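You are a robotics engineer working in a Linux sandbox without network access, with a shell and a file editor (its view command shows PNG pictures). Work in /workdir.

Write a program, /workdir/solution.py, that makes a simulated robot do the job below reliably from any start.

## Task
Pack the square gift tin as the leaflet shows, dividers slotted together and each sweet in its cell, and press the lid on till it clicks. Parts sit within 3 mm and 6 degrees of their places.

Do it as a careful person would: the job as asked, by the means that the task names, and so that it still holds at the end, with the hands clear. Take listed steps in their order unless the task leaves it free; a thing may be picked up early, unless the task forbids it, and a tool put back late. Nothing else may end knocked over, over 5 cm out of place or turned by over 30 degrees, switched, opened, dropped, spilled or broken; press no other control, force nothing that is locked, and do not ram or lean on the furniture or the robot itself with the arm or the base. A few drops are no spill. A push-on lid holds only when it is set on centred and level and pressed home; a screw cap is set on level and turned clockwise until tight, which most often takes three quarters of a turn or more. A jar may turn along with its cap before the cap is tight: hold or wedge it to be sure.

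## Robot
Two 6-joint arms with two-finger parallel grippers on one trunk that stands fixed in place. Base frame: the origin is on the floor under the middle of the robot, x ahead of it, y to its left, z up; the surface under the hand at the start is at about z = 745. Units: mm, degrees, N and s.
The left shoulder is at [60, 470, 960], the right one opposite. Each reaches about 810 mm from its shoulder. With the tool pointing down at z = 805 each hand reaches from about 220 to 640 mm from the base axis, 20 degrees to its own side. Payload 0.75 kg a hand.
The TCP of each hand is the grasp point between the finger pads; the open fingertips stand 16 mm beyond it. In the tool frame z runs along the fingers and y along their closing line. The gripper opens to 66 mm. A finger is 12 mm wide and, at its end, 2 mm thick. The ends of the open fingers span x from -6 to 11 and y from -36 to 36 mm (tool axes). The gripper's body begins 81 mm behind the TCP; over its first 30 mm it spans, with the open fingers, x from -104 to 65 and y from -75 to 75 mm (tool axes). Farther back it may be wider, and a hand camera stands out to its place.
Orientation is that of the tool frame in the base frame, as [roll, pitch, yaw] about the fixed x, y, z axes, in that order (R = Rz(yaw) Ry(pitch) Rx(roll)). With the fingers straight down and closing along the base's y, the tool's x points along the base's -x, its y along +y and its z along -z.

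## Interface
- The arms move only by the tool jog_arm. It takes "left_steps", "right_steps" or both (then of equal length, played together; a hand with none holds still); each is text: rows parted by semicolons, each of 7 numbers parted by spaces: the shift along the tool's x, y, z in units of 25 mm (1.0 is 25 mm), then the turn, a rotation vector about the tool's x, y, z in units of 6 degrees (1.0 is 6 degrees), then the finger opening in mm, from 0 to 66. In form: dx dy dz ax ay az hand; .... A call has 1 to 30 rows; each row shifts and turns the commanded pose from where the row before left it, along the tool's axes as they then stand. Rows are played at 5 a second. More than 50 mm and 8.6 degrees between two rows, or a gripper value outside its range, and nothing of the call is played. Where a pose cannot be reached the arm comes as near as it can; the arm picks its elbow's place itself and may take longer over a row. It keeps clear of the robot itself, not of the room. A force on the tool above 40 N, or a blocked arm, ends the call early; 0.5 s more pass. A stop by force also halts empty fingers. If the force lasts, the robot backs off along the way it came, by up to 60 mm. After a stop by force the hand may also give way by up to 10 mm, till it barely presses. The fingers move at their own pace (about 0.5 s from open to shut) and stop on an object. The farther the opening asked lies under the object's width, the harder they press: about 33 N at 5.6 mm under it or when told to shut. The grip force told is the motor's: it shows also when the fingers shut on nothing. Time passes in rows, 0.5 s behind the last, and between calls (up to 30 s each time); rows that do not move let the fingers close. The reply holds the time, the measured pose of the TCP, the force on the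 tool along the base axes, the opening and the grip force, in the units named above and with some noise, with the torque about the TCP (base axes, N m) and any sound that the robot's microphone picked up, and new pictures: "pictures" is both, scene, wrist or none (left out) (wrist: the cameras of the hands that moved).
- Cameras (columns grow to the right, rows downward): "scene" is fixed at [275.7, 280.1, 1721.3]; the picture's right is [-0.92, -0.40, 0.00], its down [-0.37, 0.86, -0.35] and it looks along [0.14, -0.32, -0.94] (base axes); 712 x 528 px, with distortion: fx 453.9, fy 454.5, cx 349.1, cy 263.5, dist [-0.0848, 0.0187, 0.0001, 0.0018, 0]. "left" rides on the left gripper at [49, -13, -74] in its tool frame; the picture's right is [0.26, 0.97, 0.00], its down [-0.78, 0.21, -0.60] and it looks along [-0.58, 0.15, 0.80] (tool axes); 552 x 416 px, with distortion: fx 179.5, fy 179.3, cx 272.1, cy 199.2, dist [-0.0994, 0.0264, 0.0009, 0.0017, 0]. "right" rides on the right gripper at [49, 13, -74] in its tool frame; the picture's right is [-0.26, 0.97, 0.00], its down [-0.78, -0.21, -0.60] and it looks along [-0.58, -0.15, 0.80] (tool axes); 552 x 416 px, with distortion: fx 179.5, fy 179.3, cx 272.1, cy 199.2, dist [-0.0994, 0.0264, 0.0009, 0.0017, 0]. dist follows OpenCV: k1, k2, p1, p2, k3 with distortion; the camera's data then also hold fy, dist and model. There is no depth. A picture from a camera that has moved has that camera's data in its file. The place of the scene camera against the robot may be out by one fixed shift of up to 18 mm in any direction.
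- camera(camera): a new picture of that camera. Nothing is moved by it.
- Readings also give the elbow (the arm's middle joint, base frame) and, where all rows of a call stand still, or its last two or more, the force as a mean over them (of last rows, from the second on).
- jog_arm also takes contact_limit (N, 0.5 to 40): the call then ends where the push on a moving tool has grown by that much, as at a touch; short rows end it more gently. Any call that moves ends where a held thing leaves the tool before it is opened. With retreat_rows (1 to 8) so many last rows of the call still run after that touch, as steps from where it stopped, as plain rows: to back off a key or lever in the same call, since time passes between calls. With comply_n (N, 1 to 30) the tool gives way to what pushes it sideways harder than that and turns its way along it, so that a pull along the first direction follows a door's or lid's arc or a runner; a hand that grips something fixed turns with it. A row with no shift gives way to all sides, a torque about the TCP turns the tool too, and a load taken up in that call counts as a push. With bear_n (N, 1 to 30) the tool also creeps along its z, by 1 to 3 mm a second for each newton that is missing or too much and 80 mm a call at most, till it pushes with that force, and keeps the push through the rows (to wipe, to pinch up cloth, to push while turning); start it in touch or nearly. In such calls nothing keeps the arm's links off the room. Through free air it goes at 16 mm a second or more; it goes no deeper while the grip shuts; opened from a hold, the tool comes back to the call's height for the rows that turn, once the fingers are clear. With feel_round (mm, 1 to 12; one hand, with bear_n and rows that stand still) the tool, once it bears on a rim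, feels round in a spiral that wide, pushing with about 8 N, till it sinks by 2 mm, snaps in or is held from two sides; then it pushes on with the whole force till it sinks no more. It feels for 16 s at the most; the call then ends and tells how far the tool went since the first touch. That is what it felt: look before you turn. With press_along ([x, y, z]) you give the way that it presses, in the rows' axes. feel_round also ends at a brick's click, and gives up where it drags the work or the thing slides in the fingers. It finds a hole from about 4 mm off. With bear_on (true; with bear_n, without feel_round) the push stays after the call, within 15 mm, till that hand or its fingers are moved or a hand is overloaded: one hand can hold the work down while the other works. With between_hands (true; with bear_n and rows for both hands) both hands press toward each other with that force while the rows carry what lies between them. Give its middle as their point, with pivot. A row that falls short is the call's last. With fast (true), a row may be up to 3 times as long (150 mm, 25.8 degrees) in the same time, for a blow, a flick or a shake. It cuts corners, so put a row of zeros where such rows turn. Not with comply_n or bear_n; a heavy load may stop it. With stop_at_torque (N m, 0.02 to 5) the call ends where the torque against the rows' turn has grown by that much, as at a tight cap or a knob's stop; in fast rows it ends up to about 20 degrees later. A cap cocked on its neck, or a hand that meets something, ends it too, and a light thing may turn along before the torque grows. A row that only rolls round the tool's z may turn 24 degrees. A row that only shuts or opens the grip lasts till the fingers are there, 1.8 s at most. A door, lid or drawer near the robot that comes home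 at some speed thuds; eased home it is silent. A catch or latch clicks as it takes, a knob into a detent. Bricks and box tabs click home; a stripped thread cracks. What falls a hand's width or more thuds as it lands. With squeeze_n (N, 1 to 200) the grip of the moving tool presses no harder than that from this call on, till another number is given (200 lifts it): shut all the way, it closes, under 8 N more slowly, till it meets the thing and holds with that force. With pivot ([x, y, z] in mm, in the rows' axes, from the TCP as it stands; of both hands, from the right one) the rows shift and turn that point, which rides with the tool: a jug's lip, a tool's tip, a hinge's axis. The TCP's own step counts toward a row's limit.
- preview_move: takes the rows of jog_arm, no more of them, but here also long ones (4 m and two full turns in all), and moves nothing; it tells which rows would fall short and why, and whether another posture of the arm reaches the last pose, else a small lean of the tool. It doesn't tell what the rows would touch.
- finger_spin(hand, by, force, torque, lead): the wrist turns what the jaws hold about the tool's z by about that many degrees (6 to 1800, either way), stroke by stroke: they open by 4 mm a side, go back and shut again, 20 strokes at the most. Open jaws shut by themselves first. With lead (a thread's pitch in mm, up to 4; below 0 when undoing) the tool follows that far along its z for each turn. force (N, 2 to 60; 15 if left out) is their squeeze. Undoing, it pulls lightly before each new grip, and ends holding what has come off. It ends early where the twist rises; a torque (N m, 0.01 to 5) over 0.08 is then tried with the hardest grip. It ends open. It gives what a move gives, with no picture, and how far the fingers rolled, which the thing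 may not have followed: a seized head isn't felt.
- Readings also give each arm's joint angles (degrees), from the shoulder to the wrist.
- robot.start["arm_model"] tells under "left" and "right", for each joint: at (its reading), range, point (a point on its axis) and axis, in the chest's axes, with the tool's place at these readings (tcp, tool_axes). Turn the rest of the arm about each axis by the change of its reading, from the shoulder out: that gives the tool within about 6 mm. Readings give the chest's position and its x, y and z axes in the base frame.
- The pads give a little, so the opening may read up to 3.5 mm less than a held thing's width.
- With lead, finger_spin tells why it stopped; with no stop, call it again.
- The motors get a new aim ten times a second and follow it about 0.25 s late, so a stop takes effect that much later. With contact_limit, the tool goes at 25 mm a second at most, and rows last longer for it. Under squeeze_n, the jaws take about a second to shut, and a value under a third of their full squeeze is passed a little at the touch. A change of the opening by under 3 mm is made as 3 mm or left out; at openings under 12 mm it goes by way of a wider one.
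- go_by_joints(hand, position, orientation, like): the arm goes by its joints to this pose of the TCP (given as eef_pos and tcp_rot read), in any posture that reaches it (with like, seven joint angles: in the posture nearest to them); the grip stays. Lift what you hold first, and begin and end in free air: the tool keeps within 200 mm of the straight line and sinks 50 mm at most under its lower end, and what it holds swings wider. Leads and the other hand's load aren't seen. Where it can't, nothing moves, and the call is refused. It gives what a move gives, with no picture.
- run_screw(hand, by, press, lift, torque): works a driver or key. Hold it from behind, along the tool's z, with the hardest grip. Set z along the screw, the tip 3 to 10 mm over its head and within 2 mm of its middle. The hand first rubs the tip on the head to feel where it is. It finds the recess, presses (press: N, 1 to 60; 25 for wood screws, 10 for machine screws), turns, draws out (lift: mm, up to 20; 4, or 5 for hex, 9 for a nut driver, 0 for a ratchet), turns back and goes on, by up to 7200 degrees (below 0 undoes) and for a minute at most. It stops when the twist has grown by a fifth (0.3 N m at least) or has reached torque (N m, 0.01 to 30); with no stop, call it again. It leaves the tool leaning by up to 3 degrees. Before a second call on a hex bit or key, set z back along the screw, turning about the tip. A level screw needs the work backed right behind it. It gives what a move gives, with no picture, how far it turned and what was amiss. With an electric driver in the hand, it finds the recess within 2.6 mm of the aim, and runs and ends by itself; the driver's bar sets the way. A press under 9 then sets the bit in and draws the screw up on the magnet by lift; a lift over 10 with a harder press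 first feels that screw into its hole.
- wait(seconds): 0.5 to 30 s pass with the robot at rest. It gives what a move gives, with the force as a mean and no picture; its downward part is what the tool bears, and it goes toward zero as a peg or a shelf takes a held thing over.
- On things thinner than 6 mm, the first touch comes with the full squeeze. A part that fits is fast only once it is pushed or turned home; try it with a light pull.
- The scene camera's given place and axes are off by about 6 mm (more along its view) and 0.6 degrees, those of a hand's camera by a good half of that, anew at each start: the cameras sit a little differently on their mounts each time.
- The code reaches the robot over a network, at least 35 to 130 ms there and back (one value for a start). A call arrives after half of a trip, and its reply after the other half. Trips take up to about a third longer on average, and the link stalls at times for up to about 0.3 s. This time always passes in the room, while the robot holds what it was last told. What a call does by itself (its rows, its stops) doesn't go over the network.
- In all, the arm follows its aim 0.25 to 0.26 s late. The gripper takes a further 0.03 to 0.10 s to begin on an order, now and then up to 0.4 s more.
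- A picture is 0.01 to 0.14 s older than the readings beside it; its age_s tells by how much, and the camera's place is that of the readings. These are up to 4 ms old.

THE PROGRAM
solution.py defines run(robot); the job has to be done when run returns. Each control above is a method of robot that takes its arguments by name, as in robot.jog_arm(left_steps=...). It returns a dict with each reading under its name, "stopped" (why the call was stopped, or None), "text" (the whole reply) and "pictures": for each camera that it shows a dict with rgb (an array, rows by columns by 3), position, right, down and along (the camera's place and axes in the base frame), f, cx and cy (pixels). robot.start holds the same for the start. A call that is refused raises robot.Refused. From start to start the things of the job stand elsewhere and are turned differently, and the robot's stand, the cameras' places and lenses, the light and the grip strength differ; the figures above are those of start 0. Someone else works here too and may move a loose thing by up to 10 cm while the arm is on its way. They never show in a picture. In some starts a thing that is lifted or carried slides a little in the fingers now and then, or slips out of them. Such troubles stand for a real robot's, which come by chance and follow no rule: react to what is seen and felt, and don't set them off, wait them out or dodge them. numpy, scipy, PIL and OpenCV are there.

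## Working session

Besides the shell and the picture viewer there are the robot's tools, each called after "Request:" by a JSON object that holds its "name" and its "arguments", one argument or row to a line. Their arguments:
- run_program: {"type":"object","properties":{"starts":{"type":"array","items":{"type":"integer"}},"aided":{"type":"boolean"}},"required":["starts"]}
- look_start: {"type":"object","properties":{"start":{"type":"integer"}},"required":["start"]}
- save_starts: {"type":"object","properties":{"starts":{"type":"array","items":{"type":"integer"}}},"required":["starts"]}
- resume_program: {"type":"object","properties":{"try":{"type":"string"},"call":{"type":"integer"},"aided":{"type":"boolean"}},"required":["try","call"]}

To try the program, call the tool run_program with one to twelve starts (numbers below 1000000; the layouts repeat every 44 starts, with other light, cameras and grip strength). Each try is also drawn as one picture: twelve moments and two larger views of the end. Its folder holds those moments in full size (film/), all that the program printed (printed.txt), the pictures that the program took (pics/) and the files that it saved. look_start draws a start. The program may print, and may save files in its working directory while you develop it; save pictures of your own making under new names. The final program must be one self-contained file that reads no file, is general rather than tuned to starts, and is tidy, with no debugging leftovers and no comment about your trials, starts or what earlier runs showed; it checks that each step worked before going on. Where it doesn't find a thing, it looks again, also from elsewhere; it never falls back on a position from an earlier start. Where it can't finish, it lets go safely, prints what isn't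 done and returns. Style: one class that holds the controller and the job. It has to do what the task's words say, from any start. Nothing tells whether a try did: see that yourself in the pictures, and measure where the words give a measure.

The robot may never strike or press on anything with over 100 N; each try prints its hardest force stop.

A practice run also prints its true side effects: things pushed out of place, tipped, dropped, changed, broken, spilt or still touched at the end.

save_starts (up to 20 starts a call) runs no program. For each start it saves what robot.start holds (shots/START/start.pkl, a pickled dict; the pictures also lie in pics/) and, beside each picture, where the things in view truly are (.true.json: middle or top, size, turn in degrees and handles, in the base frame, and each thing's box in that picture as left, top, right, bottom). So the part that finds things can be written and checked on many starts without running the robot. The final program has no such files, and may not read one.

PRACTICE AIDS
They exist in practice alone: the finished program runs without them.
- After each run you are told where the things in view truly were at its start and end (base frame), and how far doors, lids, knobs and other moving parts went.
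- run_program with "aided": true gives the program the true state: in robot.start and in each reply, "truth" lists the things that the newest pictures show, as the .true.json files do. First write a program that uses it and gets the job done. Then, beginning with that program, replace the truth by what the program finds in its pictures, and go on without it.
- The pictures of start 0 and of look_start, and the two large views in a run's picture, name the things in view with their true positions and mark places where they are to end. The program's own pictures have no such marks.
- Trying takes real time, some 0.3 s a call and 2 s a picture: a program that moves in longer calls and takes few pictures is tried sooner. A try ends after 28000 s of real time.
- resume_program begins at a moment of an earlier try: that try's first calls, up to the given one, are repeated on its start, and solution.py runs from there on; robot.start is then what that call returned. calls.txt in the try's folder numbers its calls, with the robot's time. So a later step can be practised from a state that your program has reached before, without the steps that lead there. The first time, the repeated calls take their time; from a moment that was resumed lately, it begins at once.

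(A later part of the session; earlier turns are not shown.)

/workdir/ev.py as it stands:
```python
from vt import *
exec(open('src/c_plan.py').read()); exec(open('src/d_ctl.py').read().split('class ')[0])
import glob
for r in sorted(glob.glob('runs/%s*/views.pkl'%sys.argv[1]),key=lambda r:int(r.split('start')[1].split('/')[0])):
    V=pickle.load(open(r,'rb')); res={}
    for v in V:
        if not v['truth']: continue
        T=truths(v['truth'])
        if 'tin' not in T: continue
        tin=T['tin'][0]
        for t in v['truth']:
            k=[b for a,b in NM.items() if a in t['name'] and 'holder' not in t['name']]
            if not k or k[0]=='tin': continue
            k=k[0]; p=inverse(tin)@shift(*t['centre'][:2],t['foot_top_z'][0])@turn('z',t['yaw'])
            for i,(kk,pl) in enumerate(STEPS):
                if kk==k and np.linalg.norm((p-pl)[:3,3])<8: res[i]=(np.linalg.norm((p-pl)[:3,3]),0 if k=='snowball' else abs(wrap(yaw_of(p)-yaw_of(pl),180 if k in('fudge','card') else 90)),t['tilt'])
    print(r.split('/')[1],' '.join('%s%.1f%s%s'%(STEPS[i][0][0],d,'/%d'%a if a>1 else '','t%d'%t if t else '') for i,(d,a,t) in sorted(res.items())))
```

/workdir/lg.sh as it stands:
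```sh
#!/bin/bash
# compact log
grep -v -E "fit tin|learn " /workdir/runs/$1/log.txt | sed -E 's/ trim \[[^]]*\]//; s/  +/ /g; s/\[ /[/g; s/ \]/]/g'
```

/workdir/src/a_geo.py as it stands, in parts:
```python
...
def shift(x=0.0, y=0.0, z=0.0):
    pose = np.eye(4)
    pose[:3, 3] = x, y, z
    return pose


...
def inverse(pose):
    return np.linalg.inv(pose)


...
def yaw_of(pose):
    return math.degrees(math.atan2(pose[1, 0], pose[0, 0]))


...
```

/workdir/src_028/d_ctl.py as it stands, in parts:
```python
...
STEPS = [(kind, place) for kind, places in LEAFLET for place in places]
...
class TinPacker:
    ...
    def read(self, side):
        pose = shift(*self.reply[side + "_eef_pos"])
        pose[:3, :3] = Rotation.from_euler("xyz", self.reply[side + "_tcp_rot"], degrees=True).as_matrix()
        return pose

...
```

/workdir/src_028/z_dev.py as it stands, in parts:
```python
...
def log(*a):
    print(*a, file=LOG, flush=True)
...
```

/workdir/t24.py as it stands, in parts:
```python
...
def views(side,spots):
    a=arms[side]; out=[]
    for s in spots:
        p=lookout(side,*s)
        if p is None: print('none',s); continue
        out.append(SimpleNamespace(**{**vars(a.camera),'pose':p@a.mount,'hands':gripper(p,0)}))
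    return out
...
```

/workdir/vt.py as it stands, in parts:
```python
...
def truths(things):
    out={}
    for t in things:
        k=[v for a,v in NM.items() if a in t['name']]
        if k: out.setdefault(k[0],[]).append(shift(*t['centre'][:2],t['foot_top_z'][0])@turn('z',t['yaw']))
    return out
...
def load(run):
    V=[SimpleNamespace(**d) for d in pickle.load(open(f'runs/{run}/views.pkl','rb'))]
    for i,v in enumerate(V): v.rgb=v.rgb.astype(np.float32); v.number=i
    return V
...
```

Request:
{"name": "run_program", "arguments": {
  "starts": [105,106,107,108,109,110,111,112,113,114,115,116],
  "aided": true
}}

```text
start 105: the program ran to its end; ended at 1341 s after 732 calls; force stops 0; side effects: none; picture: runs/029_start105/film.png
truly, at the start (base frame, mm): square gift tin middle [439.0, 81.0, 772.0], turned 30.0 degrees; card divider middle [302.0, 368.0, 767.0], turned -101.0 degrees; card divider middle [341.0, 360.0, 767.0], turned -101.0 degrees; card divider middle [380.0, 352.0, 767.0], turned -101.0 degrees; card divider middle [419.0, 344.0, 767.0], turned -101.0 degrees; pecan fudge square middle [377.0, -125.0, 762.0], turned -117.0 degrees; pecan fudge square middle [405.0, -234.0, 762.0], turned -110.0 degrees; pecan fudge square middle [497.0, -170.0, 762.0], turned -103.0 degrees; pecan fudge square middle [455.0, -282.0, 762.0], turned -117.0 degrees; snowball cookie middle [356.0, -181.0, 765.0], turned -110.0 degrees; snowball cookie middle [427.0, -174.0, 765.0], turned -103.0 degrees; snowball cookie middle [476.0, -226.0, 765.0], turned -117.0 degrees; snowball cookie middle [525.0, -279.0, 765.0], turned -110.0 degrees; blondie square middle [335.0, -238.0, 758.0], turned -103.0 degrees; blondie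 square middle [547.0, -219.0, 758.0], turned -117.0 degrees; square tin lid middle [609.0, 346.0, 767.0], turned -101.0 degrees
truly, at the end (base frame, mm): square gift tin middle [331.0, 57.0, 772.0], turned 0.0 degrees; square tin lid middle [331.0, 57.0, 808.0], turned -180.0 degrees; divider holder middle [359.0, 356.0, 753.0], turned -102.0 degrees; green gumdrop middle [362.0, 606.0, 770.0], turned -90.0 degrees; lollipop middle [482.0, 612.0, 781.0], turned -90.0 degrees; red gumdrop middle [422.0, 606.0, 770.0], turned -90.0 degrees; yellow gumdrop middle [392.0, 654.0, 770.0], turned -90.0 degrees; lollipop middle [547.0, 612.0, 781.0], turned -90.0 degrees; candy board middle [462.0, 630.0, 754.0], turned -90.0 degrees; oblong serving dish middle [446.0, -215.0, 750.0], turned -110.0 degrees; peppermint stick middle [514.0, 655.0, 768.0], turned -90.0 degrees; green tree cookie middle [452.0, 750.0, 788.0], turned -90.0 degrees; white tree cookie middle [502.0, 750.0, 796.0], turned -90.0 degrees; short slotted holder middle [477.0, 750.0, 753.0], turned -90.0 degrees; white tree cookie middle [552.0, 750.0, 796.0], turned -90.0 degrees
The tin is packed and its lid has clicked.
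calls 732 sim 1341 real 1697

start 106: the program ran to its end; ended at 1411 s after 774 calls; force stops 0; side effects: none; picture: runs/029_start106/film.png
truly, at the start (base frame, mm): 
truly, at the end (base frame, mm): square gift tin middle [377.0, 22.0, 772.0], turned 1.0 degrees; square tin lid middle [377.0, 22.0, 808.0], turned -89.0 degrees; green gumdrop middle [412.0, 556.0, 770.0], turned -90.0 degrees; divider holder middle [396.0, 299.0, 753.0], turned -78.0 degrees; red gumdrop middle [472.0, 556.0, 770.0], turned -90.0 degrees; lollipop middle [532.0, 562.0, 781.0], turned -90.0 degrees; yellow gumdrop middle [442.0, 604.0, 770.0], turned -90.0 degrees; candy board middle [512.0, 580.0, 754.0], turned -90.0 degrees; lollipop middle [597.0, 562.0, 781.0], turned -90.0 degrees; oblong serving dish middle [536.0, -270.0, 750.0], turned -88.0 degrees; peppermint stick middle [564.0, 605.0, 768.0], turned -90.0 degrees; green tree cookie middle [452.0, 700.0, 788.0], turned -90.0 degrees; green tree cookie middle [502.0, 700.0, 788.0], turned -90.0 degrees; white tree cookie middle [552.0, 700.0, 796.0], turned -90.0 degrees; short slotted holder middle [527.0, 700.0, 753.0], turned -90.0 degrees; white tree cookie middle [602.0, 700.0, 796.0], turned -90.0 degrees
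The tin is packed and its lid has clicked.
calls 774 sim 1411 real 1739

start 107: the program ran to its end; ended at 1467 s after 799 calls; force stops 0; side effects: none; picture: runs/029_start107/film.png
truly, at the start (base frame, mm): 
truly, at the end (base frame, mm): square gift tin middle [331.0, 68.0, 772.0], turned -90.0 degrees; square tin lid middle [331.0, 68.0, 808.0], turned -90.0 degrees; divider holder middle [358.0, 412.0, 753.0], turned -74.0 degrees; green gumdrop middle [362.0, 656.0, 770.0], turned -90.0 degrees; lollipop middle [482.0, 662.0, 781.0], turned -90.0 degrees; red gumdrop middle [422.0, 656.0, 770.0], turned -90.0 degrees; lollipop middle [547.0, 662.0, 781.0], turned -90.0 degrees; yellow gumdrop middle [392.0, 704.0, 770.0], turned -90.0 degrees; candy board middle [462.0, 680.0, 754.0], turned -90.0 degrees; oblong serving dish middle [444.0, -166.0, 750.0], turned -88.0 degrees; peppermint stick middle [514.0, 705.0, 768.0], turned -90.0 degrees; green tree cookie middle [452.0, 800.0, 788.0], turned -90.0 degrees
#409 the right arm stopped: stopped in row 7 (right hand): the held thing left the tool
#574 the right arm stopped: stopped in row 7 (right hand): the held thing left the tool
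The tin is packed and its lid has clicked.
calls 799 sim 1467 real 1787

start 108: the program ran to its end; ended at 1289 s after 698 calls; force stops 0; side effects: none; picture: runs/029_start108/film.png
truly, at the start (base frame, mm): 
truly, at the end (base frame, mm): square gift tin middle [325.0, -4.0, 772.0], turned -177.0 degrees; square tin lid middle [325.0, -4.0, 808.0], turned 93.0 degrees; green gumdrop middle [362.0, 556.0, 770.0], turned -90.0 degrees; lollipop middle [482.0, 562.0, 781.0], turned -90.0 degrees; red gumdrop middle [422.0, 556.0, 770.0], turned -90.0 degrees; divider holder middle [362.0, 314.0, 753.0], turned -92.0 degrees; yellow gumdrop middle [392.0, 604.0, 770.0], turned -90.0 degrees; oblong serving dish middle [454.0, -290.0, 750.0], turned -88.0 degrees; lollipop middle [547.0, 562.0, 781.0], turned -90.0 degrees; candy board middle [462.0, 580.0, 754.0], turned -90.0 degrees; peppermint stick middle [514.0, 605.0, 768.0], turned -90.0 degrees; green tree cookie middle [402.0, 700.0, 788.0], turned -90.0 degrees; green tree cookie middle [452.0, 700.0, 788.0], turned -90.0 degrees; white tree cookie middle [502.0, 700.0, 796.0], turned -90.0 degrees; short slotted holder middle [477.0, 700.0, 753.0], turned -90.0 degrees; white tree cookie middle [552.0, 700.0, 796.0], turned -90.0 degrees
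The tin is packed and its lid has clicked.
calls 698 sim 1289 real 1658

start 109: the program ran to its end; ended at 1267 s after 711 calls; force stops 0; side effects: none; picture: runs/029_start109/film.png
truly, at the start (base frame, mm): square gift tin middle [529.0, 118.0, 772.0], turned -169.0 degrees; card divider middle [352.0, 418.0, 767.0], turned -83.0 degrees; card divider middle [392.0, 423.0, 767.0], turned -83.0 degrees; card divider middle [431.0, 428.0, 767.0], turned -83.0 degrees; card divider middle [471.0, 433.0, 767.0], turned -83.0 degrees; pecan fudge square middle [413.0, -166.0, 762.0], turned -75.0 degrees; pecan fudge square middle [508.0, -226.0, 762.0], turned -68.0 degrees; pecan fudge square middle [532.0, -117.0, 762.0], turned -61.0 degrees; pecan fudge square middle [577.0, -228.0, 762.0], turned -75.0 degrees; snowball cookie middle [436.0, -221.0, 765.0], turned -68.0 degrees; snowball cookie middle [483.0, -167.0, 765.0], turned -61.0 degrees; snowball cookie middle [555.0, -172.0, 765.0], turned -75.0 degrees; snowball cookie middle [626.0, -178.0, 765.0], turned -68.0 degrees; blondie square middle [459.0, -276.0, 758.0], turned -61.0 degrees; blondie square middle [602.0, -118.0, 758.0], turned -75.0 degrees; square tin lid middle [615.0, 394.0, 767.0], turned -87.0 degrees
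truly, at the end (base frame, mm): square gift tin middle [380.0, 36.0, 772.0], turned -177.0 degrees; square tin lid middle [380.0, 36.0, 808.0], turned -87.0 degrees; divider holder middle [412.0, 425.0, 753.0], turned -83.0 degrees; green gumdrop middle [412.0, 656.0, 770.0], turned -90.0 degrees; red gumdrop middle [472.0, 656.0, 770.0], turned -90.0 degrees; lollipop middle [532.0, 662.0, 781.0], turned -90.0 degrees; yellow gumdrop middle [442.0, 704.0, 770.0], turned -90.0 degrees; candy board middle [512.0, 680.0, 754.0], turned -90.0 degrees; lollipop middle [597.0, 662.0, 781.0], turned -90.0 degrees; oblong serving dish middle [525.0, -184.0, 750.0], turned -68.0 degrees; peppermint stick middle [564.0, 705.0, 768.0], turned -90.0 degrees
#383 the fudge is not where it was
The tin is packed and its lid has clicked.
calls 711 sim 1267 real 1697

start 110: the program ran to its end; ended at 1226 s after 684 calls; force stops 0; side effects: none; picture: runs/029_start110/film.png
truly, at the start (base frame, mm): square gift tin middle [518.0, -16.0, 772.0], turned -5.0 degrees; card divider middle [284.0, 259.0, 767.0], turned -96.0 degrees; card divider middle [324.0, 255.0, 767.0], turned -96.0 degrees; card divider middle [364.0, 251.0, 767.0], turned -96.0 degrees; card divider middle [404.0, 247.0, 767.0], turned -96.0 degrees; pecan fudge square middle [421.0, -192.0, 762.0], turned -105.0 degrees; pecan fudge square middle [471.0, -292.0, 762.0], turned -98.0 degrees; pecan fudge square middle [548.0, -211.0, 762.0], turned -91.0 degrees; pecan fudge square middle [531.0, -329.0, 762.0], turned -105.0 degrees; snowball cookie middle [413.0, -252.0, 765.0], turned -98.0 degrees; snowball cookie middle [481.0, -229.0, 765.0], turned -91.0 degrees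; snowball cookie middle [539.0, -270.0, 765.0], turned -105.0 degrees; snowball cookie middle [598.0, -311.0, 765.0], turned -98.0 degrees; blondie square middle [404.0, -311.0, 758.0], turned -91.0 degrees; blondie square middle [607.0, -247.0, 758.0], turned -105.0 degrees; square tin lid middle [558.0, 235.0, 767.0], turned -87.0 degrees
truly, at the end (base frame, mm): square gift tin middle [331.0, -8.0, 772.0], turned 0.0 degrees; square tin lid middle [331.0, -8.0, 808.0], turned -90.0 degrees; green gumdrop middle [362.0, 506.0, 770.0], turned -90.0 degrees; lollipop middle [482.0, 512.0, 781.0], turned -90.0 degrees; red gumdrop middle [422.0, 506.0, 770.0], turned -90.0 degrees; yellow gumdrop middle [392.0, 554.0, 770.0], turned -90.0 degrees; lollipop middle [547.0, 512.0, 781.0], turned -90.0 degrees; candy board middle [462.0, 530.0, 754.0], turned -90.0 degrees; divider holder middle [344.0, 253.0, 753.0], turned -96.0 degrees; peppermint stick middle [514.0, 555.0, 768.0], turned -90.0 degrees; green tree cookie middle [402.0, 650.0, 788.0], turned -90.0 degrees; green tree cookie middle [452.0, 650.0, 788.0], turned -90.0 degrees; oblong serving dish middle [508.0, -265.0, 750.0], turned -98.0 degrees; white tree cookie middle [502.0, 650.0, 796.0], turned -90.0 degrees; short slotted holder middle [477.0, 650.0, 753.0], turned -90.0 degrees; white tree cookie middle [552.0, 650.0, 796.0], turned -90.0 degrees
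The tin is packed and its lid has clicked.
calls 684 sim 1226 real 1611

start 111: the program ran to its end; ended at 1198 s after 642 calls; force stops 0; side effects: none; picture: runs/029_start111/film.png
truly, at the start (base frame, mm): square gift tin middle [472.0, -8.0, 772.0], turned -101.0 degrees; card divider middle [312.0, 241.0, 767.0], turned -98.0 degrees; card divider middle [351.0, 235.0, 767.0], turned -98.0 degrees; card divider middle [391.0, 230.0, 767.0], turned -98.0 degrees; card divider middle [431.0, 225.0, 767.0], turned -98.0 degrees; pecan fudge square middle [411.0, -180.0, 762.0], turned -107.0 degrees; pecan fudge square middle [457.0, -282.0, 762.0], turned -100.0 degrees; pecan fudge square middle [537.0, -203.0, 762.0], turned -93.0 degrees; pecan fudge square middle [515.0, -321.0, 762.0], turned -107.0 degrees; snowball cookie middle [400.0, -239.0, 765.0], turned -100.0 degrees; snowball cookie middle [469.0, -219.0, 765.0], turned -93.0 degrees; snowball cookie middle [526.0, -262.0, 765.0], turned -107.0 degrees; snowball cookie middle [583.0, -305.0, 765.0], turned -100.0 degrees; blondie square middle [389.0, -298.0, 758.0], turned -93.0 degrees; blondie square middle [595.0, -242.0, 758.0], turned -107.0 degrees; square tin lid middle [570.0, 216.0, 767.0], turned -88.0 degrees
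truly, at the end (base frame, mm): square gift tin middle [338.0, -3.0, 772.0], turned -90.0 degrees; square tin lid middle [338.0, -3.0, 808.0], turned -90.0 degrees; green gumdrop middle [362.0, 506.0, 770.0], turned -90.0 degrees; lollipop middle [482.0, 512.0, 781.0], turned -90.0 degrees; red gumdrop middle [422.0, 506.0, 770.0], turned -90.0 degrees; yellow gumdrop middle [392.0, 554.0, 770.0], turned -90.0 degrees; lollipop middle [547.0, 512.0, 781.0], turned -90.0 degrees; candy board middle [462.0, 530.0, 754.0], turned -90.0 degrees; peppermint stick middle [514.0, 555.0, 768.0], turned -90.0 degrees; divider holder middle [370.0, 233.0, 753.0], turned -97.0 degrees; green tree cookie middle [402.0, 650.0, 788.0], turned -90.0 degrees; green tree cookie middle [452.0, 650.0, 788.0], turned -90.0 degrees; oblong serving dish middle [495.0, -256.0, 750.0], turned -100.0 degrees; white tree cookie middle [502.0, 650.0, 796.0], turned -90.0 degrees; short slotted holder middle [477.0, 650.0, 753.0], turned -90.0 degrees; white tree cookie middle [552.0, 650.0, 796.0], turned -90.0 degrees
The tin is packed and its lid has clicked.
calls 642 sim 1198 real 1601

start 112: the program ran to its end; ended at 1484 s after 836 calls; force stops 0; side effects: none; picture: runs/029_start112/film.png
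truly, at the start (base frame, mm): square gift tin middle [474.0, 64.0, 772.0], turned 40.0 degrees; card divider middle [349.0, 304.0, 767.0], turned -90.0 degrees; card divider middle [389.0, 304.0, 767.0], turned -90.0 degrees; card divider middle [429.0, 304.0, 767.0], turned -90.0 degrees; card divider middle [469.0, 304.0, 767.0], turned -90.0 degrees; pecan fudge square middle [425.0, -203.0, 762.0], turned -95.0 degrees; pecan fudge square middle [492.0, -293.0, 762.0], turned -88.0 degrees; pecan fudge square middle [552.0, -198.0, 762.0], turned -81.0 degrees; pecan fudge square middle [558.0, -318.0, 762.0], turned -95.0 degrees; snowball cookie middle [427.0, -263.0, 765.0], turned -88.0 degrees; snowball cookie middle [490.0, -229.0, 765.0], turned -81.0 degrees; snowball cookie middle [555.0, -258.0, 765.0], turned -95.0 degrees; snowball cookie middle [620.0, -287.0, 765.0], turned -88.0 degrees; blondie square middle [430.0, -323.0, 758.0], turned -81.0 degrees; blondie square middle [618.0, -223.0, 758.0], turned -95.0 degrees; square tin lid middle [632.0, 328.0, 767.0], turned 81.0 degrees
truly, at the end (base frame, mm): square gift tin middle [398.0, -7.0, 772.0], turned 2.0 degrees; square tin lid middle [398.0, -7.0, 808.0], turned 2.0 degrees; green gumdrop middle [412.0, 556.0, 770.0], turned -90.0 degrees; divider holder middle [408.0, 304.0, 753.0], turned -91.0 degrees; red gumdrop middle [472.0, 556.0, 770.0], turned -90.0 degrees; lollipop middle [532.0, 562.0, 781.0], turned -90.0 degrees; yellow gumdrop middle [442.0, 604.0, 770.0], turned -90.0 degrees; candy board middle [512.0, 580.0, 754.0], turned -90.0 degrees; lollipop middle [597.0, 562.0, 781.0], turned -90.0 degrees; oblong serving dish middle [523.0, -259.0, 750.0], turned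 -88.0 degrees; peppermint stick middle [564.0, 605.0, 768.0], turned -90.0 degrees; green tree cookie middle [452.0, 700.0, 788.0], turned -90.0 degrees; green tree cookie middle [502.0, 700.0, 788.0], turned -90.0 degrees; white tree cookie middle [552.0, 700.0, 796.0], turned -90.0 degrees; short slotted holder middle [527.0, 700.0, 753.0], turned -90.0 degrees; white tree cookie middle [602.0, 700.0, 796.0], turned -90.0 degrees
The tin is packed and its lid has clicked.
calls 836 sim 1484 real 1793

start 113: the program ran to its end; ended at 1546 s after 876 calls; force stops 0; side effects: none; picture: runs/029_start113/film.png
truly, at the start (base frame, mm): square gift tin middle [431.0, -28.0, 772.0], turned -72.0 degrees; card divider middle [302.0, 208.0, 767.0], turned -85.0 degrees; card divider middle [342.0, 212.0, 767.0], turned -85.0 degrees; card divider middle [382.0, 215.0, 767.0], turned -85.0 degrees; card divider middle [422.0, 218.0, 767.0], turned -85.0 degrees; pecan fudge square middle [363.0, -287.0, 762.0], turned -75.0 degrees; pecan fudge square middle [457.0, -349.0, 762.0], turned -68.0 degrees; pecan fudge square middle [482.0, -240.0, 762.0], turned -61.0 degrees; pecan fudge square middle [527.0, -352.0, 762.0], turned -75.0 degrees; snowball cookie middle [386.0, -343.0, 765.0], turned -68.0 degrees; snowball cookie middle [433.0, -290.0, 765.0], turned -61.0 degrees; snowball cookie middle [504.0, -296.0, 765.0], turned -75.0 degrees; snowball cookie middle [576.0, -302.0, 765.0], turned -68.0 degrees; blondie square middle [408.0, -399.0, 758.0], turned -61.0 degrees; blondie square middle [552.0, -242.0, 758.0], turned -75.0 degrees; square tin lid middle [565.0, 249.0, 767.0], turned -95.0 degrees
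truly, at the end (base frame, mm): square gift tin middle [325.0, -3.0, 772.0], turned -92.0 degrees; square tin lid middle [325.0, -3.0, 808.0], turned -92.0 degrees; green gumdrop middle [362.0, 506.0, 770.0], turned -90.0 degrees; lollipop middle [482.0, 512.0, 781.0], turned -90.0 degrees; red gumdrop middle [422.0, 506.0, 770.0], turned -90.0 degrees; yellow gumdrop middle [392.0, 554.0, 770.0], turned -90.0 degrees; lollipop middle [547.0, 512.0, 781.0], turned -90.0 degrees; candy board middle [462.0, 530.0, 754.0], turned -90.0 degrees; peppermint stick middle [514.0, 555.0, 768.0], turned -90.0 degrees; oblong serving dish middle [475.0, -308.0, 750.0], turned -68.0 degrees; green tree cookie middle [402.0, 650.0, 788.0], turned -90.0 degrees; green tree cookie middle [452.0, 650.0, 788.0], turned -90.0 degrees; divider holder middle [361.0, 213.0, 753.0], turned -85.0 degrees; white tree cookie middle [502.0, 650.0, 796.0], turned -90.0 degrees; short slotted holder middle [477.0, 650.0, 753.0], turned -90.0 degrees; white tree cookie middle [552.0, 650.0, 796.0], turned -90.0 degrees
#270 the card is not where it was
#315 the divider hangs on the rim
The tin is packed and its lid has clicked.
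calls 876 sim 1546 real 1880

start 114: the program ran to its end; ended at 1396 s after 756 calls; force stops 0; side effects: none; picture: runs/029_start114/film.png
truly, at the start (base frame, mm): 
truly, at the end (base frame, mm): square gift tin middle [358.0, -6.0, 772.0], turned -89.0 degrees; square tin lid middle [358.0, -6.0, 808.0], turned -89.0 degrees; green gumdrop middle [362.0, 506.0, 770.0], turned -90.0 degrees; lollipop middle [482.0, 512.0, 781.0], turned -90.0 degrees; red gumdrop middle [422.0, 506.0, 770.0], turned -90.0 degrees; yellow gumdrop middle [392.0, 554.0, 770.0], turned -90.0 degrees; lollipop middle [547.0, 512.0, 781.0], turned -90.0 degrees; candy board middle [462.0, 530.0, 754.0], turned -90.0 degrees; oblong serving dish middle [484.0, -333.0, 750.0], turned -100.0 degrees; peppermint stick middle [514.0, 555.0, 768.0], turned -90.0 degrees; green tree cookie middle [402.0, 650.0, 788.0], turned -90.0 degrees; green tree cookie middle [452.0, 650.0, 788.0], turned -90.0 degrees; white tree cookie middle [502.0, 650.0, 796.0], turned -90.0 degrees; divider holder middle [343.0, 194.0, 753.0], turned -97.0 degrees; short slotted holder middle [477.0, 650.0, 753.0], turned -90.0 degrees; white tree cookie middle [552.0, 650.0, 796.0], turned -90.0 degrees
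The tin is packed and its lid has clicked.
calls 756 sim 1396 real 1729

start 115: the program ran to its end; ended at 1564 s after 875 calls; force stops 0; side effects: none; picture: runs/029_start115/film.png
truly, at the start (base frame, mm): square gift tin middle [582.0, -52.0, 772.0], turned -153.0 degrees; card divider middle [365.0, 239.0, 767.0], turned -88.0 degrees; card divider middle [405.0, 241.0, 767.0], turned -88.0 degrees; card divider middle [445.0, 242.0, 767.0], turned -88.0 degrees; card divider middle [485.0, 243.0, 767.0], turned -88.0 degrees; pecan fudge square middle [381.0, -239.0, 762.0], turned -106.0 degrees; pecan fudge square middle [429.0, -340.0, 762.0], turned -99.0 degrees; pecan fudge square middle [507.0, -259.0, 762.0], turned -92.0 degrees; pecan fudge square middle [488.0, -378.0, 762.0], turned -106.0 degrees; snowball cookie middle [371.0, -298.0, 765.0], turned -99.0 degrees; snowball cookie middle [439.0, -277.0, 765.0], turned -92.0 degrees; snowball cookie middle [498.0, -318.0, 765.0], turned -106.0 degrees; snowball cookie middle [556.0, -360.0, 765.0], turned -99.0 degrees; blondie square middle [362.0, -358.0, 758.0], turned -92.0 degrees; blondie square middle [566.0, -297.0, 758.0], turned -106.0 degrees; square tin lid middle [647.0, 265.0, 767.0], turned -88.0 degrees
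truly, at the end (base frame, mm): square gift tin middle [370.0, 16.0, 772.0], turned -179.0 degrees; square tin lid middle [370.0, 16.0, 808.0], turned -89.0 degrees; green gumdrop middle [412.0, 506.0, 770.0], turned -90.0 degrees; red gumdrop middle [472.0, 506.0, 770.0], turned -90.0 degrees; yellow gumdrop middle [442.0, 554.0, 770.0], turned -90.0 degrees; lollipop middle [532.0, 512.0, 781.0], turned -90.0 degrees; oblong serving dish middle [466.0, -313.0, 750.0], turned -99.0 degrees; candy board middle [512.0, 530.0, 754.0], turned -90.0 degrees; divider holder middle [425.0, 241.0, 753.0], turned -88.0 degrees; lollipop middle [597.0, 512.0, 781.0], turned -90.0 degrees; green tree cookie middle [452.0, 650.0, 788.0], turned -90.0 degrees; peppermint stick middle [564.0, 555.0, 768.0], turned -90.0 degrees; green tree cookie middle [502.0, 650.0, 788.0], turned -90.0 degrees; white tree cookie middle [552.0, 650.0, 796.0], turned -90.0 degrees; short slotted holder middle [527.0, 650.0, 753.0], turned -90.0 degrees; white tree cookie middle [602.0, 650.0, 796.0], turned -90.0 degrees
#525 the right arm stopped: stopped in row 7 (right hand): the held thing left the tool
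The tin is packed and its lid has clicked.
calls 875 sim 1564 real 1824

start 116: the program ran to its end; ended at 1820 s after 1060 calls; force stops 0; side effects: none; picture: runs/029_start116/film.png
truly, at the start (base frame, mm): square gift tin middle [520.0, 26.0, 772.0], turned -43.0 degrees; card divider middle [339.0, 315.0, 767.0], turned -85.0 degrees; card divider middle [379.0, 318.0, 767.0], turned -85.0 degrees; card divider middle [419.0, 322.0, 767.0], turned -85.0 degrees; card divider middle [459.0, 326.0, 767.0], turned -85.0 degrees; pecan fudge square middle [427.0, -172.0, 762.0], turned -100.0 degrees; pecan fudge square middle [486.0, -267.0, 762.0], turned -93.0 degrees; pecan fudge square middle [555.0, -179.0, 762.0], turned -86.0 degrees; pecan fudge square middle [548.0, -299.0, 762.0], turned -100.0 degrees; snowball cookie middle [424.0, -232.0, 765.0], turned -93.0 degrees; snowball cookie middle [490.0, -204.0, 765.0], turned -86.0 degrees; snowball cookie middle [552.0, -239.0, 765.0], turned -100.0 degrees; snowball cookie middle [614.0, -274.0, 765.0], turned -93.0 degrees; blondie square middle [421.0, -292.0, 758.0], turned -86.0 degrees; blondie square middle [617.0, -211.0, 758.0], turned -100.0 degrees; square tin lid middle [603.0, 283.0, 767.0], turned -92.0 degrees
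truly, at the end (base frame, mm): square gift tin middle [390.0, -5.0, 772.0], turned -1.0 degrees; square tin lid middle [390.0, -5.0, 808.0], turned -91.0 degrees; green gumdrop middle [412.0, 556.0, 770.0], turned -90.0 degrees; divider holder middle [398.0, 320.0, 753.0], turned -85.0 degrees; red gumdrop middle [472.0, 556.0, 770.0], turned -90.0 degrees; lollipop middle [532.0, 562.0, 781.0], turned -90.0 degrees; yellow gumdrop middle [442.0, 604.0, 770.0], turned -90.0 degrees; candy board middle [512.0, 580.0, 754.0], turned -90.0 degrees; lollipop middle [597.0, 562.0, 781.0], turned -90.0 degrees; peppermint stick middle [564.0, 605.0, 768.0], turned -90.0 degrees; oblong serving dish middle [520.0, -237.0, 750.0], turned -93.0 degrees; green tree cookie middle [452.0, 700.0, 788.0], turned -90.0 degrees; green tree cookie middle [502.0, 700.0, 788.0], turned -90.0 degrees; white tree cookie middle [552.0, 700.0, 796.0], turned -90.0 degrees; short slotted holder middle [527.0, 700.0, 753.0], turned -90.0 degrees; white tree cookie middle [602.0, 700.0, 796.0], turned -90.0 degrees
The tin is packed and its lid has clicked.
calls 1060 sim 1820 real 2070
```

```bash
cd /workdir; python ev.py 029; for s in 105 106 107 108 109 110 111 112 113 114 115 116; do echo -n "$s:"; grep -c PICK runs/029_start$s/log.txt | tr '\n' ' '; done; echo; echo == 113;  ./lg.sh 029_start113 | grep -B14 -A4 "TROUBLE the card" | cut -c1-170; ./lg.sh 029_start113 | grep -B22 -A2 "TROUBLE the div" | cut -c1-170
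```

```text
029_start105 c0.0 c1.4 c0.0t177 c1.0t179 b0.0 b2.2 f1.0 f1.0/2 f1.4 f2.2 s1.4 s1.0 s1.4 s1.4 l1.8
029_start106 c1.1 c0.5 c0.5/2t180 c0.5t180 b0.0 b1.0 f1.4/2 f1.5 f1.3 f1.3 s1.4 s1.4 s1.0 s1.0 l1.8
029_start107 c0.0 c1.0 c0.0t180 c0.0t179 b1.0 b0.0 f1.4 f1.4 f1.4 f1.0 s2.2 s1.0 s2.2 s1.0 l1.8
029_start108 c1.1 c1.1 c1.6t177 c0.4t179 b1.0 b1.0 f1.8 f0.2 f0.2 f0.2 s1.6 s1.3 s2.1 s0.2 l1.5
029_start109 c0.4 c1.1 c0.4t177 c1.2t180 b0.0 b1.0 f1.2 f1.2 f1.6 f1.2 s0.9 s1.3 s0.9 s1.9 l1.8
029_start110 c1.0 c1.0 c1.0t180 c0.0t178 b0.0 b1.0 f1.4 f1.0 f2.2 f1.0 s1.0 s1.4 s0.0 s1.4 l1.5
029_start111 c0.0 c1.0 c1.0t180 c1.0t180 b1.0 b1.0 f1.4 f1.4 f1.4 f1.0 s1.4 s0.0 s1.0 s1.0 l1.5
029_start112 c0.1 c1.4 c0.1t178 c1.0t178 b1.0 b0.0 f1.3 f2.3 f2.1 f1.3 s2.0 s0.1 s0.9 s1.0 l1.5
029_start113 c0.1 c1.4 c0.1t180 c0.1t180 b1.4 b1.4 f1.5 f2.1 f1.4 f1.0 s1.3 s0.1 s0.1 s1.0 l1.5
029_start114 c1.1 c0.5 c0.5t179 c0.5t177 b1.4 b1.4 f1.0 f1.0 f1.4/2 f1.1 s1.0 s1.0 s1.0 s1.4 l1.8
029_start115 c0.5 c0.5 c1.1t178 c0.5t178 b3.2 b2.2 f0.9 f2.2 f1.5 f1.9 s1.0 s0.0 s1.4 s1.4 l1.8
029_start116 c1.1 c0.5 c0.5t179 c0.5t177 b1.0 b1.0 f3.2 f2.2 f1.5 f1.3 s2.2 s1.0 s1.0 s1.0 l2.7
105:19 106:20 107:22 108:17 109:18 110:18 111:16 112:23 113:22 114:21 115:23 116:29 
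== 113
 #257 move l [347.4 27.7 845.] miss [0.9 -1.2 0.4] F [3.7, -5.3, -0.1] gap 47.6
 #258 move l [386. 210.7 845.] miss [0.4 -0.8 -0.5] F [2.8, -3.2, 0.1] gap 47.6
 #259 move l [386. 210.7 836.2] miss [-1. 0.5 -0.7] F [-1.1, 1.7, -1.4] gap 47.6
 fit card [89] at [387.5 214.9 753.1] 95.0 d [4. -2. -0. 0. -0. -2.] n 36 0.59
 #261 fingers l (18.4,) {} 18.5 0.0
 #262 move l [387.5 214.9 788.1] miss [-0.6 1.5 -0.4] F [-0.2, 0.0, -1.0] gap 18.5
 #263 move l [387.5 214.9 788.1] miss [-2.1 1.7 -1.2] F [-0.1, 0.0, -1.1] gap 18.5
 #264 move l [387.5 214.9 788.1] miss [-0.8 1.3 -1.2] F [0.5, 0.2, -1.2] gap 18.5
 #265 move l [387.5 214.9 788.1] miss [-1.4 0.2 -0.8] F [0.4, 0.6, -1.4] gap 18.5
 fit card [90] at [387.7 214.9 753.2] 94.8 d [-0. -0.2 0. 0. -0. -0.1] n 10 0.38
 #267 move l [400.1 216.2 802.3] miss [0.4 0.6 0.7] F [1.0, -1.0, -1.0] gap 18.5
 fit card [91] at [388.6 215. 753.1] 95.8 d [0. -1.1 0. 0. -0. 0.9] n 6 0.32
 #269 move l [372.2 213.9 802.4] miss [0.8 -0.2 1.5] F [-0.1, 0.2, 0.0] gap 18.5
 fit card [92] at [387.4 214.9 753.2] 94.8 d [0. 0. 0. 0. -0. -0.1] n 14 0.40
TROUBLE the card is not where it was
 #272 move l [372.9 213.9 815.] miss [-0. 0.8 0.] F [1.1, -2.3, -1.7] gap 18.5
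 #273 fingers r (4.0,) {} 3.8 0.0
SNAP 273 ('card', array([-30., 0., 4.])) t 554
 #274 fingers l (0,) {} 0.0 22.7
 fit card [99] at [388. 215.6 753.1] 94.4 d [-0. -0.6 0. 0. -0. -0.5] n 11 0.48
 #295 move l [402.4 215.8 803.3] miss [0.7 -0.4 0.7] F [1.8, -1.2, -0.3] gap 18.5
 fit card [100] at [388.3 215.6 753.1] 95.6 d [0. -0.9 0. 0. -0. 0.6] n 10 0.53
 #297 move l [374.5 213.4 803.3] miss [0.2 -1. -0.1] F [0.6, -1.0, 0.1] gap 18.5
 fit card [101] at [387.4 215.6 753.1] 94.9 d [0. 0.1 0. 0. -0. -0.1] n 16 0.47
 #299 move l [388.4 214.6 788.3] miss [-1.4 1.3 -1.1] F [-1.4, 0.6, -1.5] gap 18.5
 #300 move l [387.4 215.6 767.1] miss [-0.1 0.2 -0.6] F [0.4, 0.2, -1.1] gap 18.5
 #301 fingers l (0,) {} 1.8 28.9
 #302 fingers r (0,) {} 0.0 22.6
 #303 move r [392. -213.5 905.3] miss [-2.7 -0.4 -0.3] F [-1.8, -1.8, -2.2] gap 0.0
 #304 move l [387.5 215.6 828.5] miss [0.2 0.7 -0.6] F [-0.3, 1.2, -2.2] gap 1.8
 #305 move l [351.9 -31. 828.6] miss [0.4 -1.8 0.5] F [2.5, -4.5, -0.4] gap 1.8
 fit card [102, 103] at [351.1 -32.4 812.9] 1.4 d [-1.3 0.4 -2.8 -0. -0.4 0.1] n 63 0.91
 follow card in tin [-31.4 -4.57 67.99] [-0.05 -0.4 -89.94] tip [1.18 -0.39 16.27]
 #308 move l [352.6 -31.4 817.1] miss [-0.1 -1.9 1.2] F [2.9, -6.9, -1.0] gap 1.8
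 #309 move l [343. -31.6 815.] miss [0.6 1.1 0.5] F [1.6, -3.0, -0.8] gap 1.8
 fit card [105, 106] at [343.5 -30.1 800.3] 1.7 d [-0.1 -0.2 1.1 0. 0.9 0.2] n 71 0.89
 follow card in tin [-29.24 0.48 55.72] [0.19 -3.9 -89.08] tip [1.02 -0.2 15.16]
 #313 move l [339.3 -31.2 802.3] miss [2.2 0.5 5.3] F [-4.1, 7.0, -1.0] gap 1.8
 fit card [107, 108] at [340.9 -30.5 793.7] 1.1 d [-0.3 -0. 1.2 0. -0.7 -0.] n 78 0.91
 follow card in tin [-29.33 0.21 48.99] [-0.18 -1.82 -89.19] tip [0.99 -0.15 14.]
 OFFSET card [-30. 0. 4.] [-0.21 0.67 44.99 -0.16 -1.82 0.8]
TROUBLE the divider hangs on the rim
 #317 move l [341.6 -31.1 829.] miss [0.4 -0. 1.8] F [2.4, -5.5, -0.4] gap 1.8
 #318 fingers r (4.0,) {} 3.8 0.1
```

```bash
cd /workdir && cat > pk.sh <<'E'
#!/bin/bash
# picks and offsets, compact
grep -E "PICK|OFFSET|TROUBLE" /workdir/runs/$1/log.txt | grep -v -E "OFFSET card|PICK.*(card|tin)" | sed -E 's/  +/ /g; s/\[ /[/g; s/ notch.*//; s/OFFSET//; s/(\] \[[^ ]+ [^ ]+) [^ ]+ [^ ]+ [^ ]+/\1/' | awk '/PICK|TROUBLE/{printf "\n%s",$0; n=0; next}{n++; if(n==2) printf "\n    R:"; printf "%s",$0}' | sed -E 's/(fudge|blondie|snowball) \[[^]]*\] \[([^]]*)\]( f| b| s|$)/(\2)\3/g; s/(fudge|blondie|snowball) \[[^]]*\] \[([^]]*)\]( \(|$)/(\2)\3/g'
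E
chmod +x pk.sh; ./pk.sh 029_start116
```

```text
 PICK right blondie [608. -211.] [0. 0.] 12 roll 0 0 yaw -7 turn -90  (0.75 2.42 1.31)
 PICK right blondie [380. -6.] [0. 0.] 4 roll 0 0 yaw 91 turn -90  (0.6 0.86 0.37)
 PICK right blondie [412. -292.] [0. 0.] 4 roll 0 0 yaw 3 turn -90  (0.54 0.31 -2.95)
 PICK right blondie [380. -4.] [0. 0.] 8 roll 0 0 yaw 87 turn -90  (-0.32 0.61 0.19)
    R:  blondie [0. 0. 4.] [0.25 0.52 -0.2 ]  (-0.09 1.32 -0.9 )
 PICK right fudge [548. -179.] [60. 0.] 4 roll 0 0 yaw 5 turn -180  (120.68 59. -2.06)
 PICK left fudge [320. -3.] [-60. -60.] 0 roll 0 6 yaw -2 turn -180  (1.34 -1.11 1.83)
 PICK right fudge [541. -298.] [60. -60.] 0 roll 0 6 yaw 78 turn -0  (1.1 1.24 0.31)
 PICK right fudge [419. -173.] [-60. 60.] 0 roll 0 -6 yaw -11 turn 0  (2. 1.76 -1.81)
 PICK right fudge [437. -65.] [-60. 60.] 4 roll -3 -6 yaw 87 turn 0  (1.57 1.22 -2.6 )
 PICK right fudge [438. -65.] [-60. 60.] 4 roll -6 -6 yaw -3 turn -0  (0.49 -0.45 -0.2 )
 PICK right fudge [478. -268.] [60. 60.] 0 roll 0 6 yaw -4 turn 0  (-0.18 0.07 0.4 )
    R:  blondie [0. 0. 4.] [0.16 0.37 -0.23]  fudge [-60. -60. 4.] [1.15 -1.86 1.79]  fudge [60. -60. 4.] [2.1 0.72 -0.49]  fudge [-60. 60. 4.] [0.51 -0.42 0.72]  fudge [60. 60. 4.] [0.16 1.04 -0.35]  (-0.23 1.24 -0.88)
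 PICK left fudge [439. 56.] [-60. -60.] 4 roll 3 6 yaw -89 turn 0  (1.48 -1.42 1.59)
 PICK left fudge [440. 56.] [-60. -60.] 4 roll 3 6 yaw -90 turn 0  (1.9 -1.39 1.5 )
 PICK left fudge [441. 56.] [-60. -60.] 0 roll 3 6 yaw -91 turn 0  (1.94 0.47 1.29)
 PICK left fudge [318. 55.] [60. -60.] 0 roll 3 6 yaw 0 turn -0  (1.52 -0.92 0.88)
 PICK left fudge [321. 55.] [60. -60.] 0 roll -6 -6 yaw -89 turn -180  (-0.71 -1.38 1.94)
    R:  blondie [0. 0. 4.] [0.26 0.32 -0.73]  fudge [-60. 60. 4.] [0.63 -0.99 0.27]  fudge [60. 60. 4.] [0.41 -0.09 -0.79]  fudge [-60. -60. 4.] [1.73 -1.09 1.28]  fudge [60. -60. 4.] [-0.36 -2.43 2.3 ]  (0. 0.12 -0.56)
 PICK left fudge [322. 56.] [60. -60.] 0 roll 6 6 yaw -0 turn -0  (0.32 0.28 1.27)
    R:  blondie [0. 0. 4.] [0.3 -0.01 -0.84]  fudge [-60. 60. 4.] [0.79 -1.1 0.26]  fudge [60. 60. 4.] [0.57 -0.66 -0.73]  fudge [-60. -60. 4.] [1.74 -1.27 1.08]  fudge [60. -60. 4.] [1.25 0.08 0.76]  (0.02 -0.22 -0.89)
 PICK right snowball [606. -275.] [0. -60.] 12 roll 0 3 yaw 15 turn -135  (0.01 1.98 0.02)
 PICK left snowball [382. 53.] [0. -60.] 0 roll 0 0 yaw -91 turn -135  (-0.41 1.29 0.06)
 PICK right snowball [544. -239.] [-60. 0.] 12 roll 0 -3 yaw 30 turn -180  (1.39 0.36 -0.04)
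 PICK right snowball [482. -203.] [60. 0.] 0 roll 0 0 yaw 45 turn 135  (-0.49 -0. -0.07)
 PICK right snowball [415. -232.] [0. 60.] 0 roll 0 0 yaw 30 turn -120  (0.14 0.32 0.01)
    R:  blondie [0. 0. 4.] [0.52 -0.14 -1.09]  fudge [-60. 60. 4.] [1.09 -1.03 0.44]  fudge [60. 60. 4.] [0.77 -0.76 -0.62]  fudge [-60. -60. 4.] [1.95 -1.28 1.07]  fudge [60. -60. 4.] [1.45 0.15 0.18]  snowball [0. -60. 4.] [-0.1 0. -0. ]  snowball [-60. 0. 4.] [1.41 0.41 -0. ]  snowball [60. 0. 4.] [0.51 -0.35 -0. ]  snowball [0. 60. 4.] [0.06 1.22 -0. ]  (0.03 -0.13 -0.85)
 PICK left lid [594. 283.] [0. 0.] 8 roll 0 0 yaw -92 turn -90
```

```bash
cd /workdir && cat > pk.py <<'E'
import re,sys
for run in sys.argv[1:]:
    print('\n==',run,end=''); n=0
    for l in open('/workdir/runs/%s/log.txt'%run):
        b=[x.split() for x in re.findall(r'\[([^]]*)\]',l)]; w=l.split()
        if 'TROUBLE' in l: print('\n'+l.strip()[:90],end=''); n=0
        if 'PICK' in l and w[2] not in('card','tin'): print('\n',w[1][0],w[2][:5],'(%s)->(%s)'%(','.join(x[:-1] for x in b[0]),','.join(x[:-1] for x in b[1])),l.split('cost')[1].split('notch')[0].strip(),end=' '); n=0
        if 'OFFSET' in l and w[1]!='card':
            n+=1; o=list(map(float,b[1]))
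            if n==2: print('\n    R:',end='')
            print(' %s[%.1f %.1f %.0f]'%('' if n==1 else w[1][0]+''.join('-0+'[int(float(x)/60)+1] for x in b[0][:2]),o[0],o[1],o[5]),end='')
print()
E
python pk.py 029_start115; cat > tt.py <<'E'
from vt import *
exec(open('src/c_plan.py').read()); exec(open('src/d_ctl.py').read().split('class ')[0])
V=pickle.load(open('runs/%s/views.pkl'%sys.argv[1],'rb')); last=None
for v in V:
    if not v['truth']: continue
    T=truths(v['truth'])
    if 'tin' not in T: continue
    tin=T['tin'][0]
    for t in v['truth']:
        p=inverse(tin)@shift(*t['centre'][:2],t['foot_top_z'][0])
        kk,pl=STEPS[int(sys.argv[2])]
        if kk in t['name'] and np.linalg.norm((p-pl)[:3,3])<8:
            s=str((tin[:2,3].tolist(),round(yaw_of(tin)),t['centre'][:2],(p-pl)[:2,3].round(1).tolist()))
            if s!=last: print(v['call'],s); last=s
E
python tt.py 029_start115 4; python tt.py 029_start116 6
```

```text
== 029_start115
 r blond (565,-297)->(0,0) 3.4 lean 4 roll 0 0 yaw -16 turn -180  [-0.1 -0.5 0]
 r blond (360,-357)->(0,0) 2.0 lean 4 roll 0 0 yaw -7 turn -180  [-0.1 -0.2 -0]
    R: b00[0.2 -0.9 0] b00[0.5 -0.5 -0]
 r fudge (506,-260)->(-60,0) 11.0 lean 0 roll 0 0 yaw -2 turn 0  [-120.4 -59.3 1]
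 l fudge (308,14)->(60,60) 3.5 lean 0 roll 0 6 yaw 0 turn 0  [-1.4 1.4 1]
 l fudge (426,76)->(60,60) 10.4 lean 0 roll 3 6 yaw -88 turn 0  [-1.6 1.3 0]
 r fudge (487,-379)->(-60,60) 5.3 lean 0 roll 0 6 yaw 74 turn 0  [-0.4 -1.1 -1]
 r fudge (380,-240)->(60,-60) 3.5 lean 0 roll 0 -6 yaw -16 turn -180  [-2.2 -1.4 -1]
 r fudge (427,-47)->(60,-60) 8.8 lean 0 roll -3 -6 yaw 89 turn -180 
TROUBLE the right arm stopped: stopped in row 7 (right hand): the held thing left the tool
 r fudge (426,-47)->(60,-60) 12.3 lean 4 roll -6 -6 yaw -2 turn 0  [-1.7 -1.2 0]
 r fudge (428,-43)->(60,-60) 10.1 lean 0 roll -3 -6 yaw 91 turn 0  [-1.2 -0.6 -1]
 r fudge (429,-341)->(-60,-60) 3.0 lean 0 roll 0 6 yaw -9 turn -180  [1.3 -1.1 1]
 r fudge (311,-45)->(-60,-60) 7.7 lean 0 roll 3 6 yaw 91 turn -180  [1.0 0.2 -0]
    R: b00[-0.5 -2.0 -1] f++[-1.8 0.6 -0] f-+[-1.1 -1.3 -1] f+-[-1.1 -0.8 -1] f--[0.9 -0.1 0] b00[-0.4 -1.8 -1]
 r snowb (554,-361)->(0,60) 6.4 lean 16 roll 0 3 yaw 15 turn 45  [-1.9 -1.9 0]
 l snowb (366,74)->(0,60) 1.3 lean 0 roll -3 0 yaw -89 turn 45  [1.0 -1.1 0]
 r snowb (496,-319)->(60,0) 5.7 lean 12 roll 0 -3 yaw 15 turn 15  [-0.6 1.2 -0]
 r snowb (438,-277)->(-60,0) 1.4 lean 0 roll 0 0 yaw 30 turn -30  [0.4 -0.8 0]
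 r snowb (369,-298)->(0,-60) 1.0 lean 0 roll 0 0 yaw 30 turn 60  [-0.3 0.2 0]
    R: b00[-0.5 -2.0 -1] f++[-1.8 0.5 -0] f-+[-1.1 -1.3 -1] f+-[-1.1 -0.8 -1] f--[0.9 -0.1 0] s0+[1.1 0.2 -0] s+0[-0.1 1.1 -0] s-0[-0.1 -0.8 0] s0-[-0.2 -0.3 -0] b00[-0.4 -1.9 -1]
 l lid (648,263)->(0,0) 5.1 lean 16 roll 0 0 yaw -89 turn 0 
324 ([368.0, 14.0], -179, [368.0, 14.0], [0.0, 0.0])
449 ([369.0, 15.0], -179, [369.0, 14.0], [0.0, 1.0])
509 ([369.0, 15.0], -179, [368.0, 14.0], [1.0, 1.0])
571 ([369.0, 18.0], -179, [369.0, 16.0], [0.0, 2.0])
592 ([370.0, 18.0], -179, [369.0, 16.0], [1.0, 2.0])
602 ([369.0, 18.0], -179, [368.0, 16.0], [1.0, 2.0])
868 ([369.0, 18.0], -179, [368.0, 15.0], [1.1, 3.0])
493 ([389.0, -4.0], 0, [447.0, 58.0], [-2.0, 2.0])
523 ([389.0, -3.0], 0, [447.0, 58.0], [-2.0, 1.0])
545 ([388.0, -3.0], -1, [447.0, 57.0], [-2.1, 1.0])
562 ([388.0, -3.0], 0, [447.0, 58.0], [-1.0, 1.0])
569 ([388.0, -3.0], -1, [447.0, 58.0], [-2.1, 2.0])
587 ([388.0, -4.0], -1, [447.0, 57.0], [-2.1, 2.0])
677 ([388.0, -3.0], -1, [448.0, 57.0], [-1.1, 1.0])
703 ([389.0, -3.0], -1, [448.0, 57.0], [-2.1, 1.0])
727 ([389.0, -3.0], -1, [448.0, 55.0], [-2.0, -1.0])
742 ([388.0, -3.0], -1, [447.0, 56.0], [-2.0, 0.0])
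750 ([389.0, -6.0], -1, [448.0, 53.0], [-2.0, 0.0])
767 ([389.0, -6.0], -1, [448.0, 54.0], [-2.1, 1.0])
815 ([388.0, -5.0], -1, [447.0, 55.0], [-2.1, 1.0])
825 ([388.0, -6.0], -1, [447.0, 54.0], [-2.1, 1.0])
947 ([390.0, -6.0], -1, [448.0, 54.0], [-3.1, 1.0])
976 ([390.0, -5.0], -1, [448.0, 55.0], [-3.1, 1.0])
```

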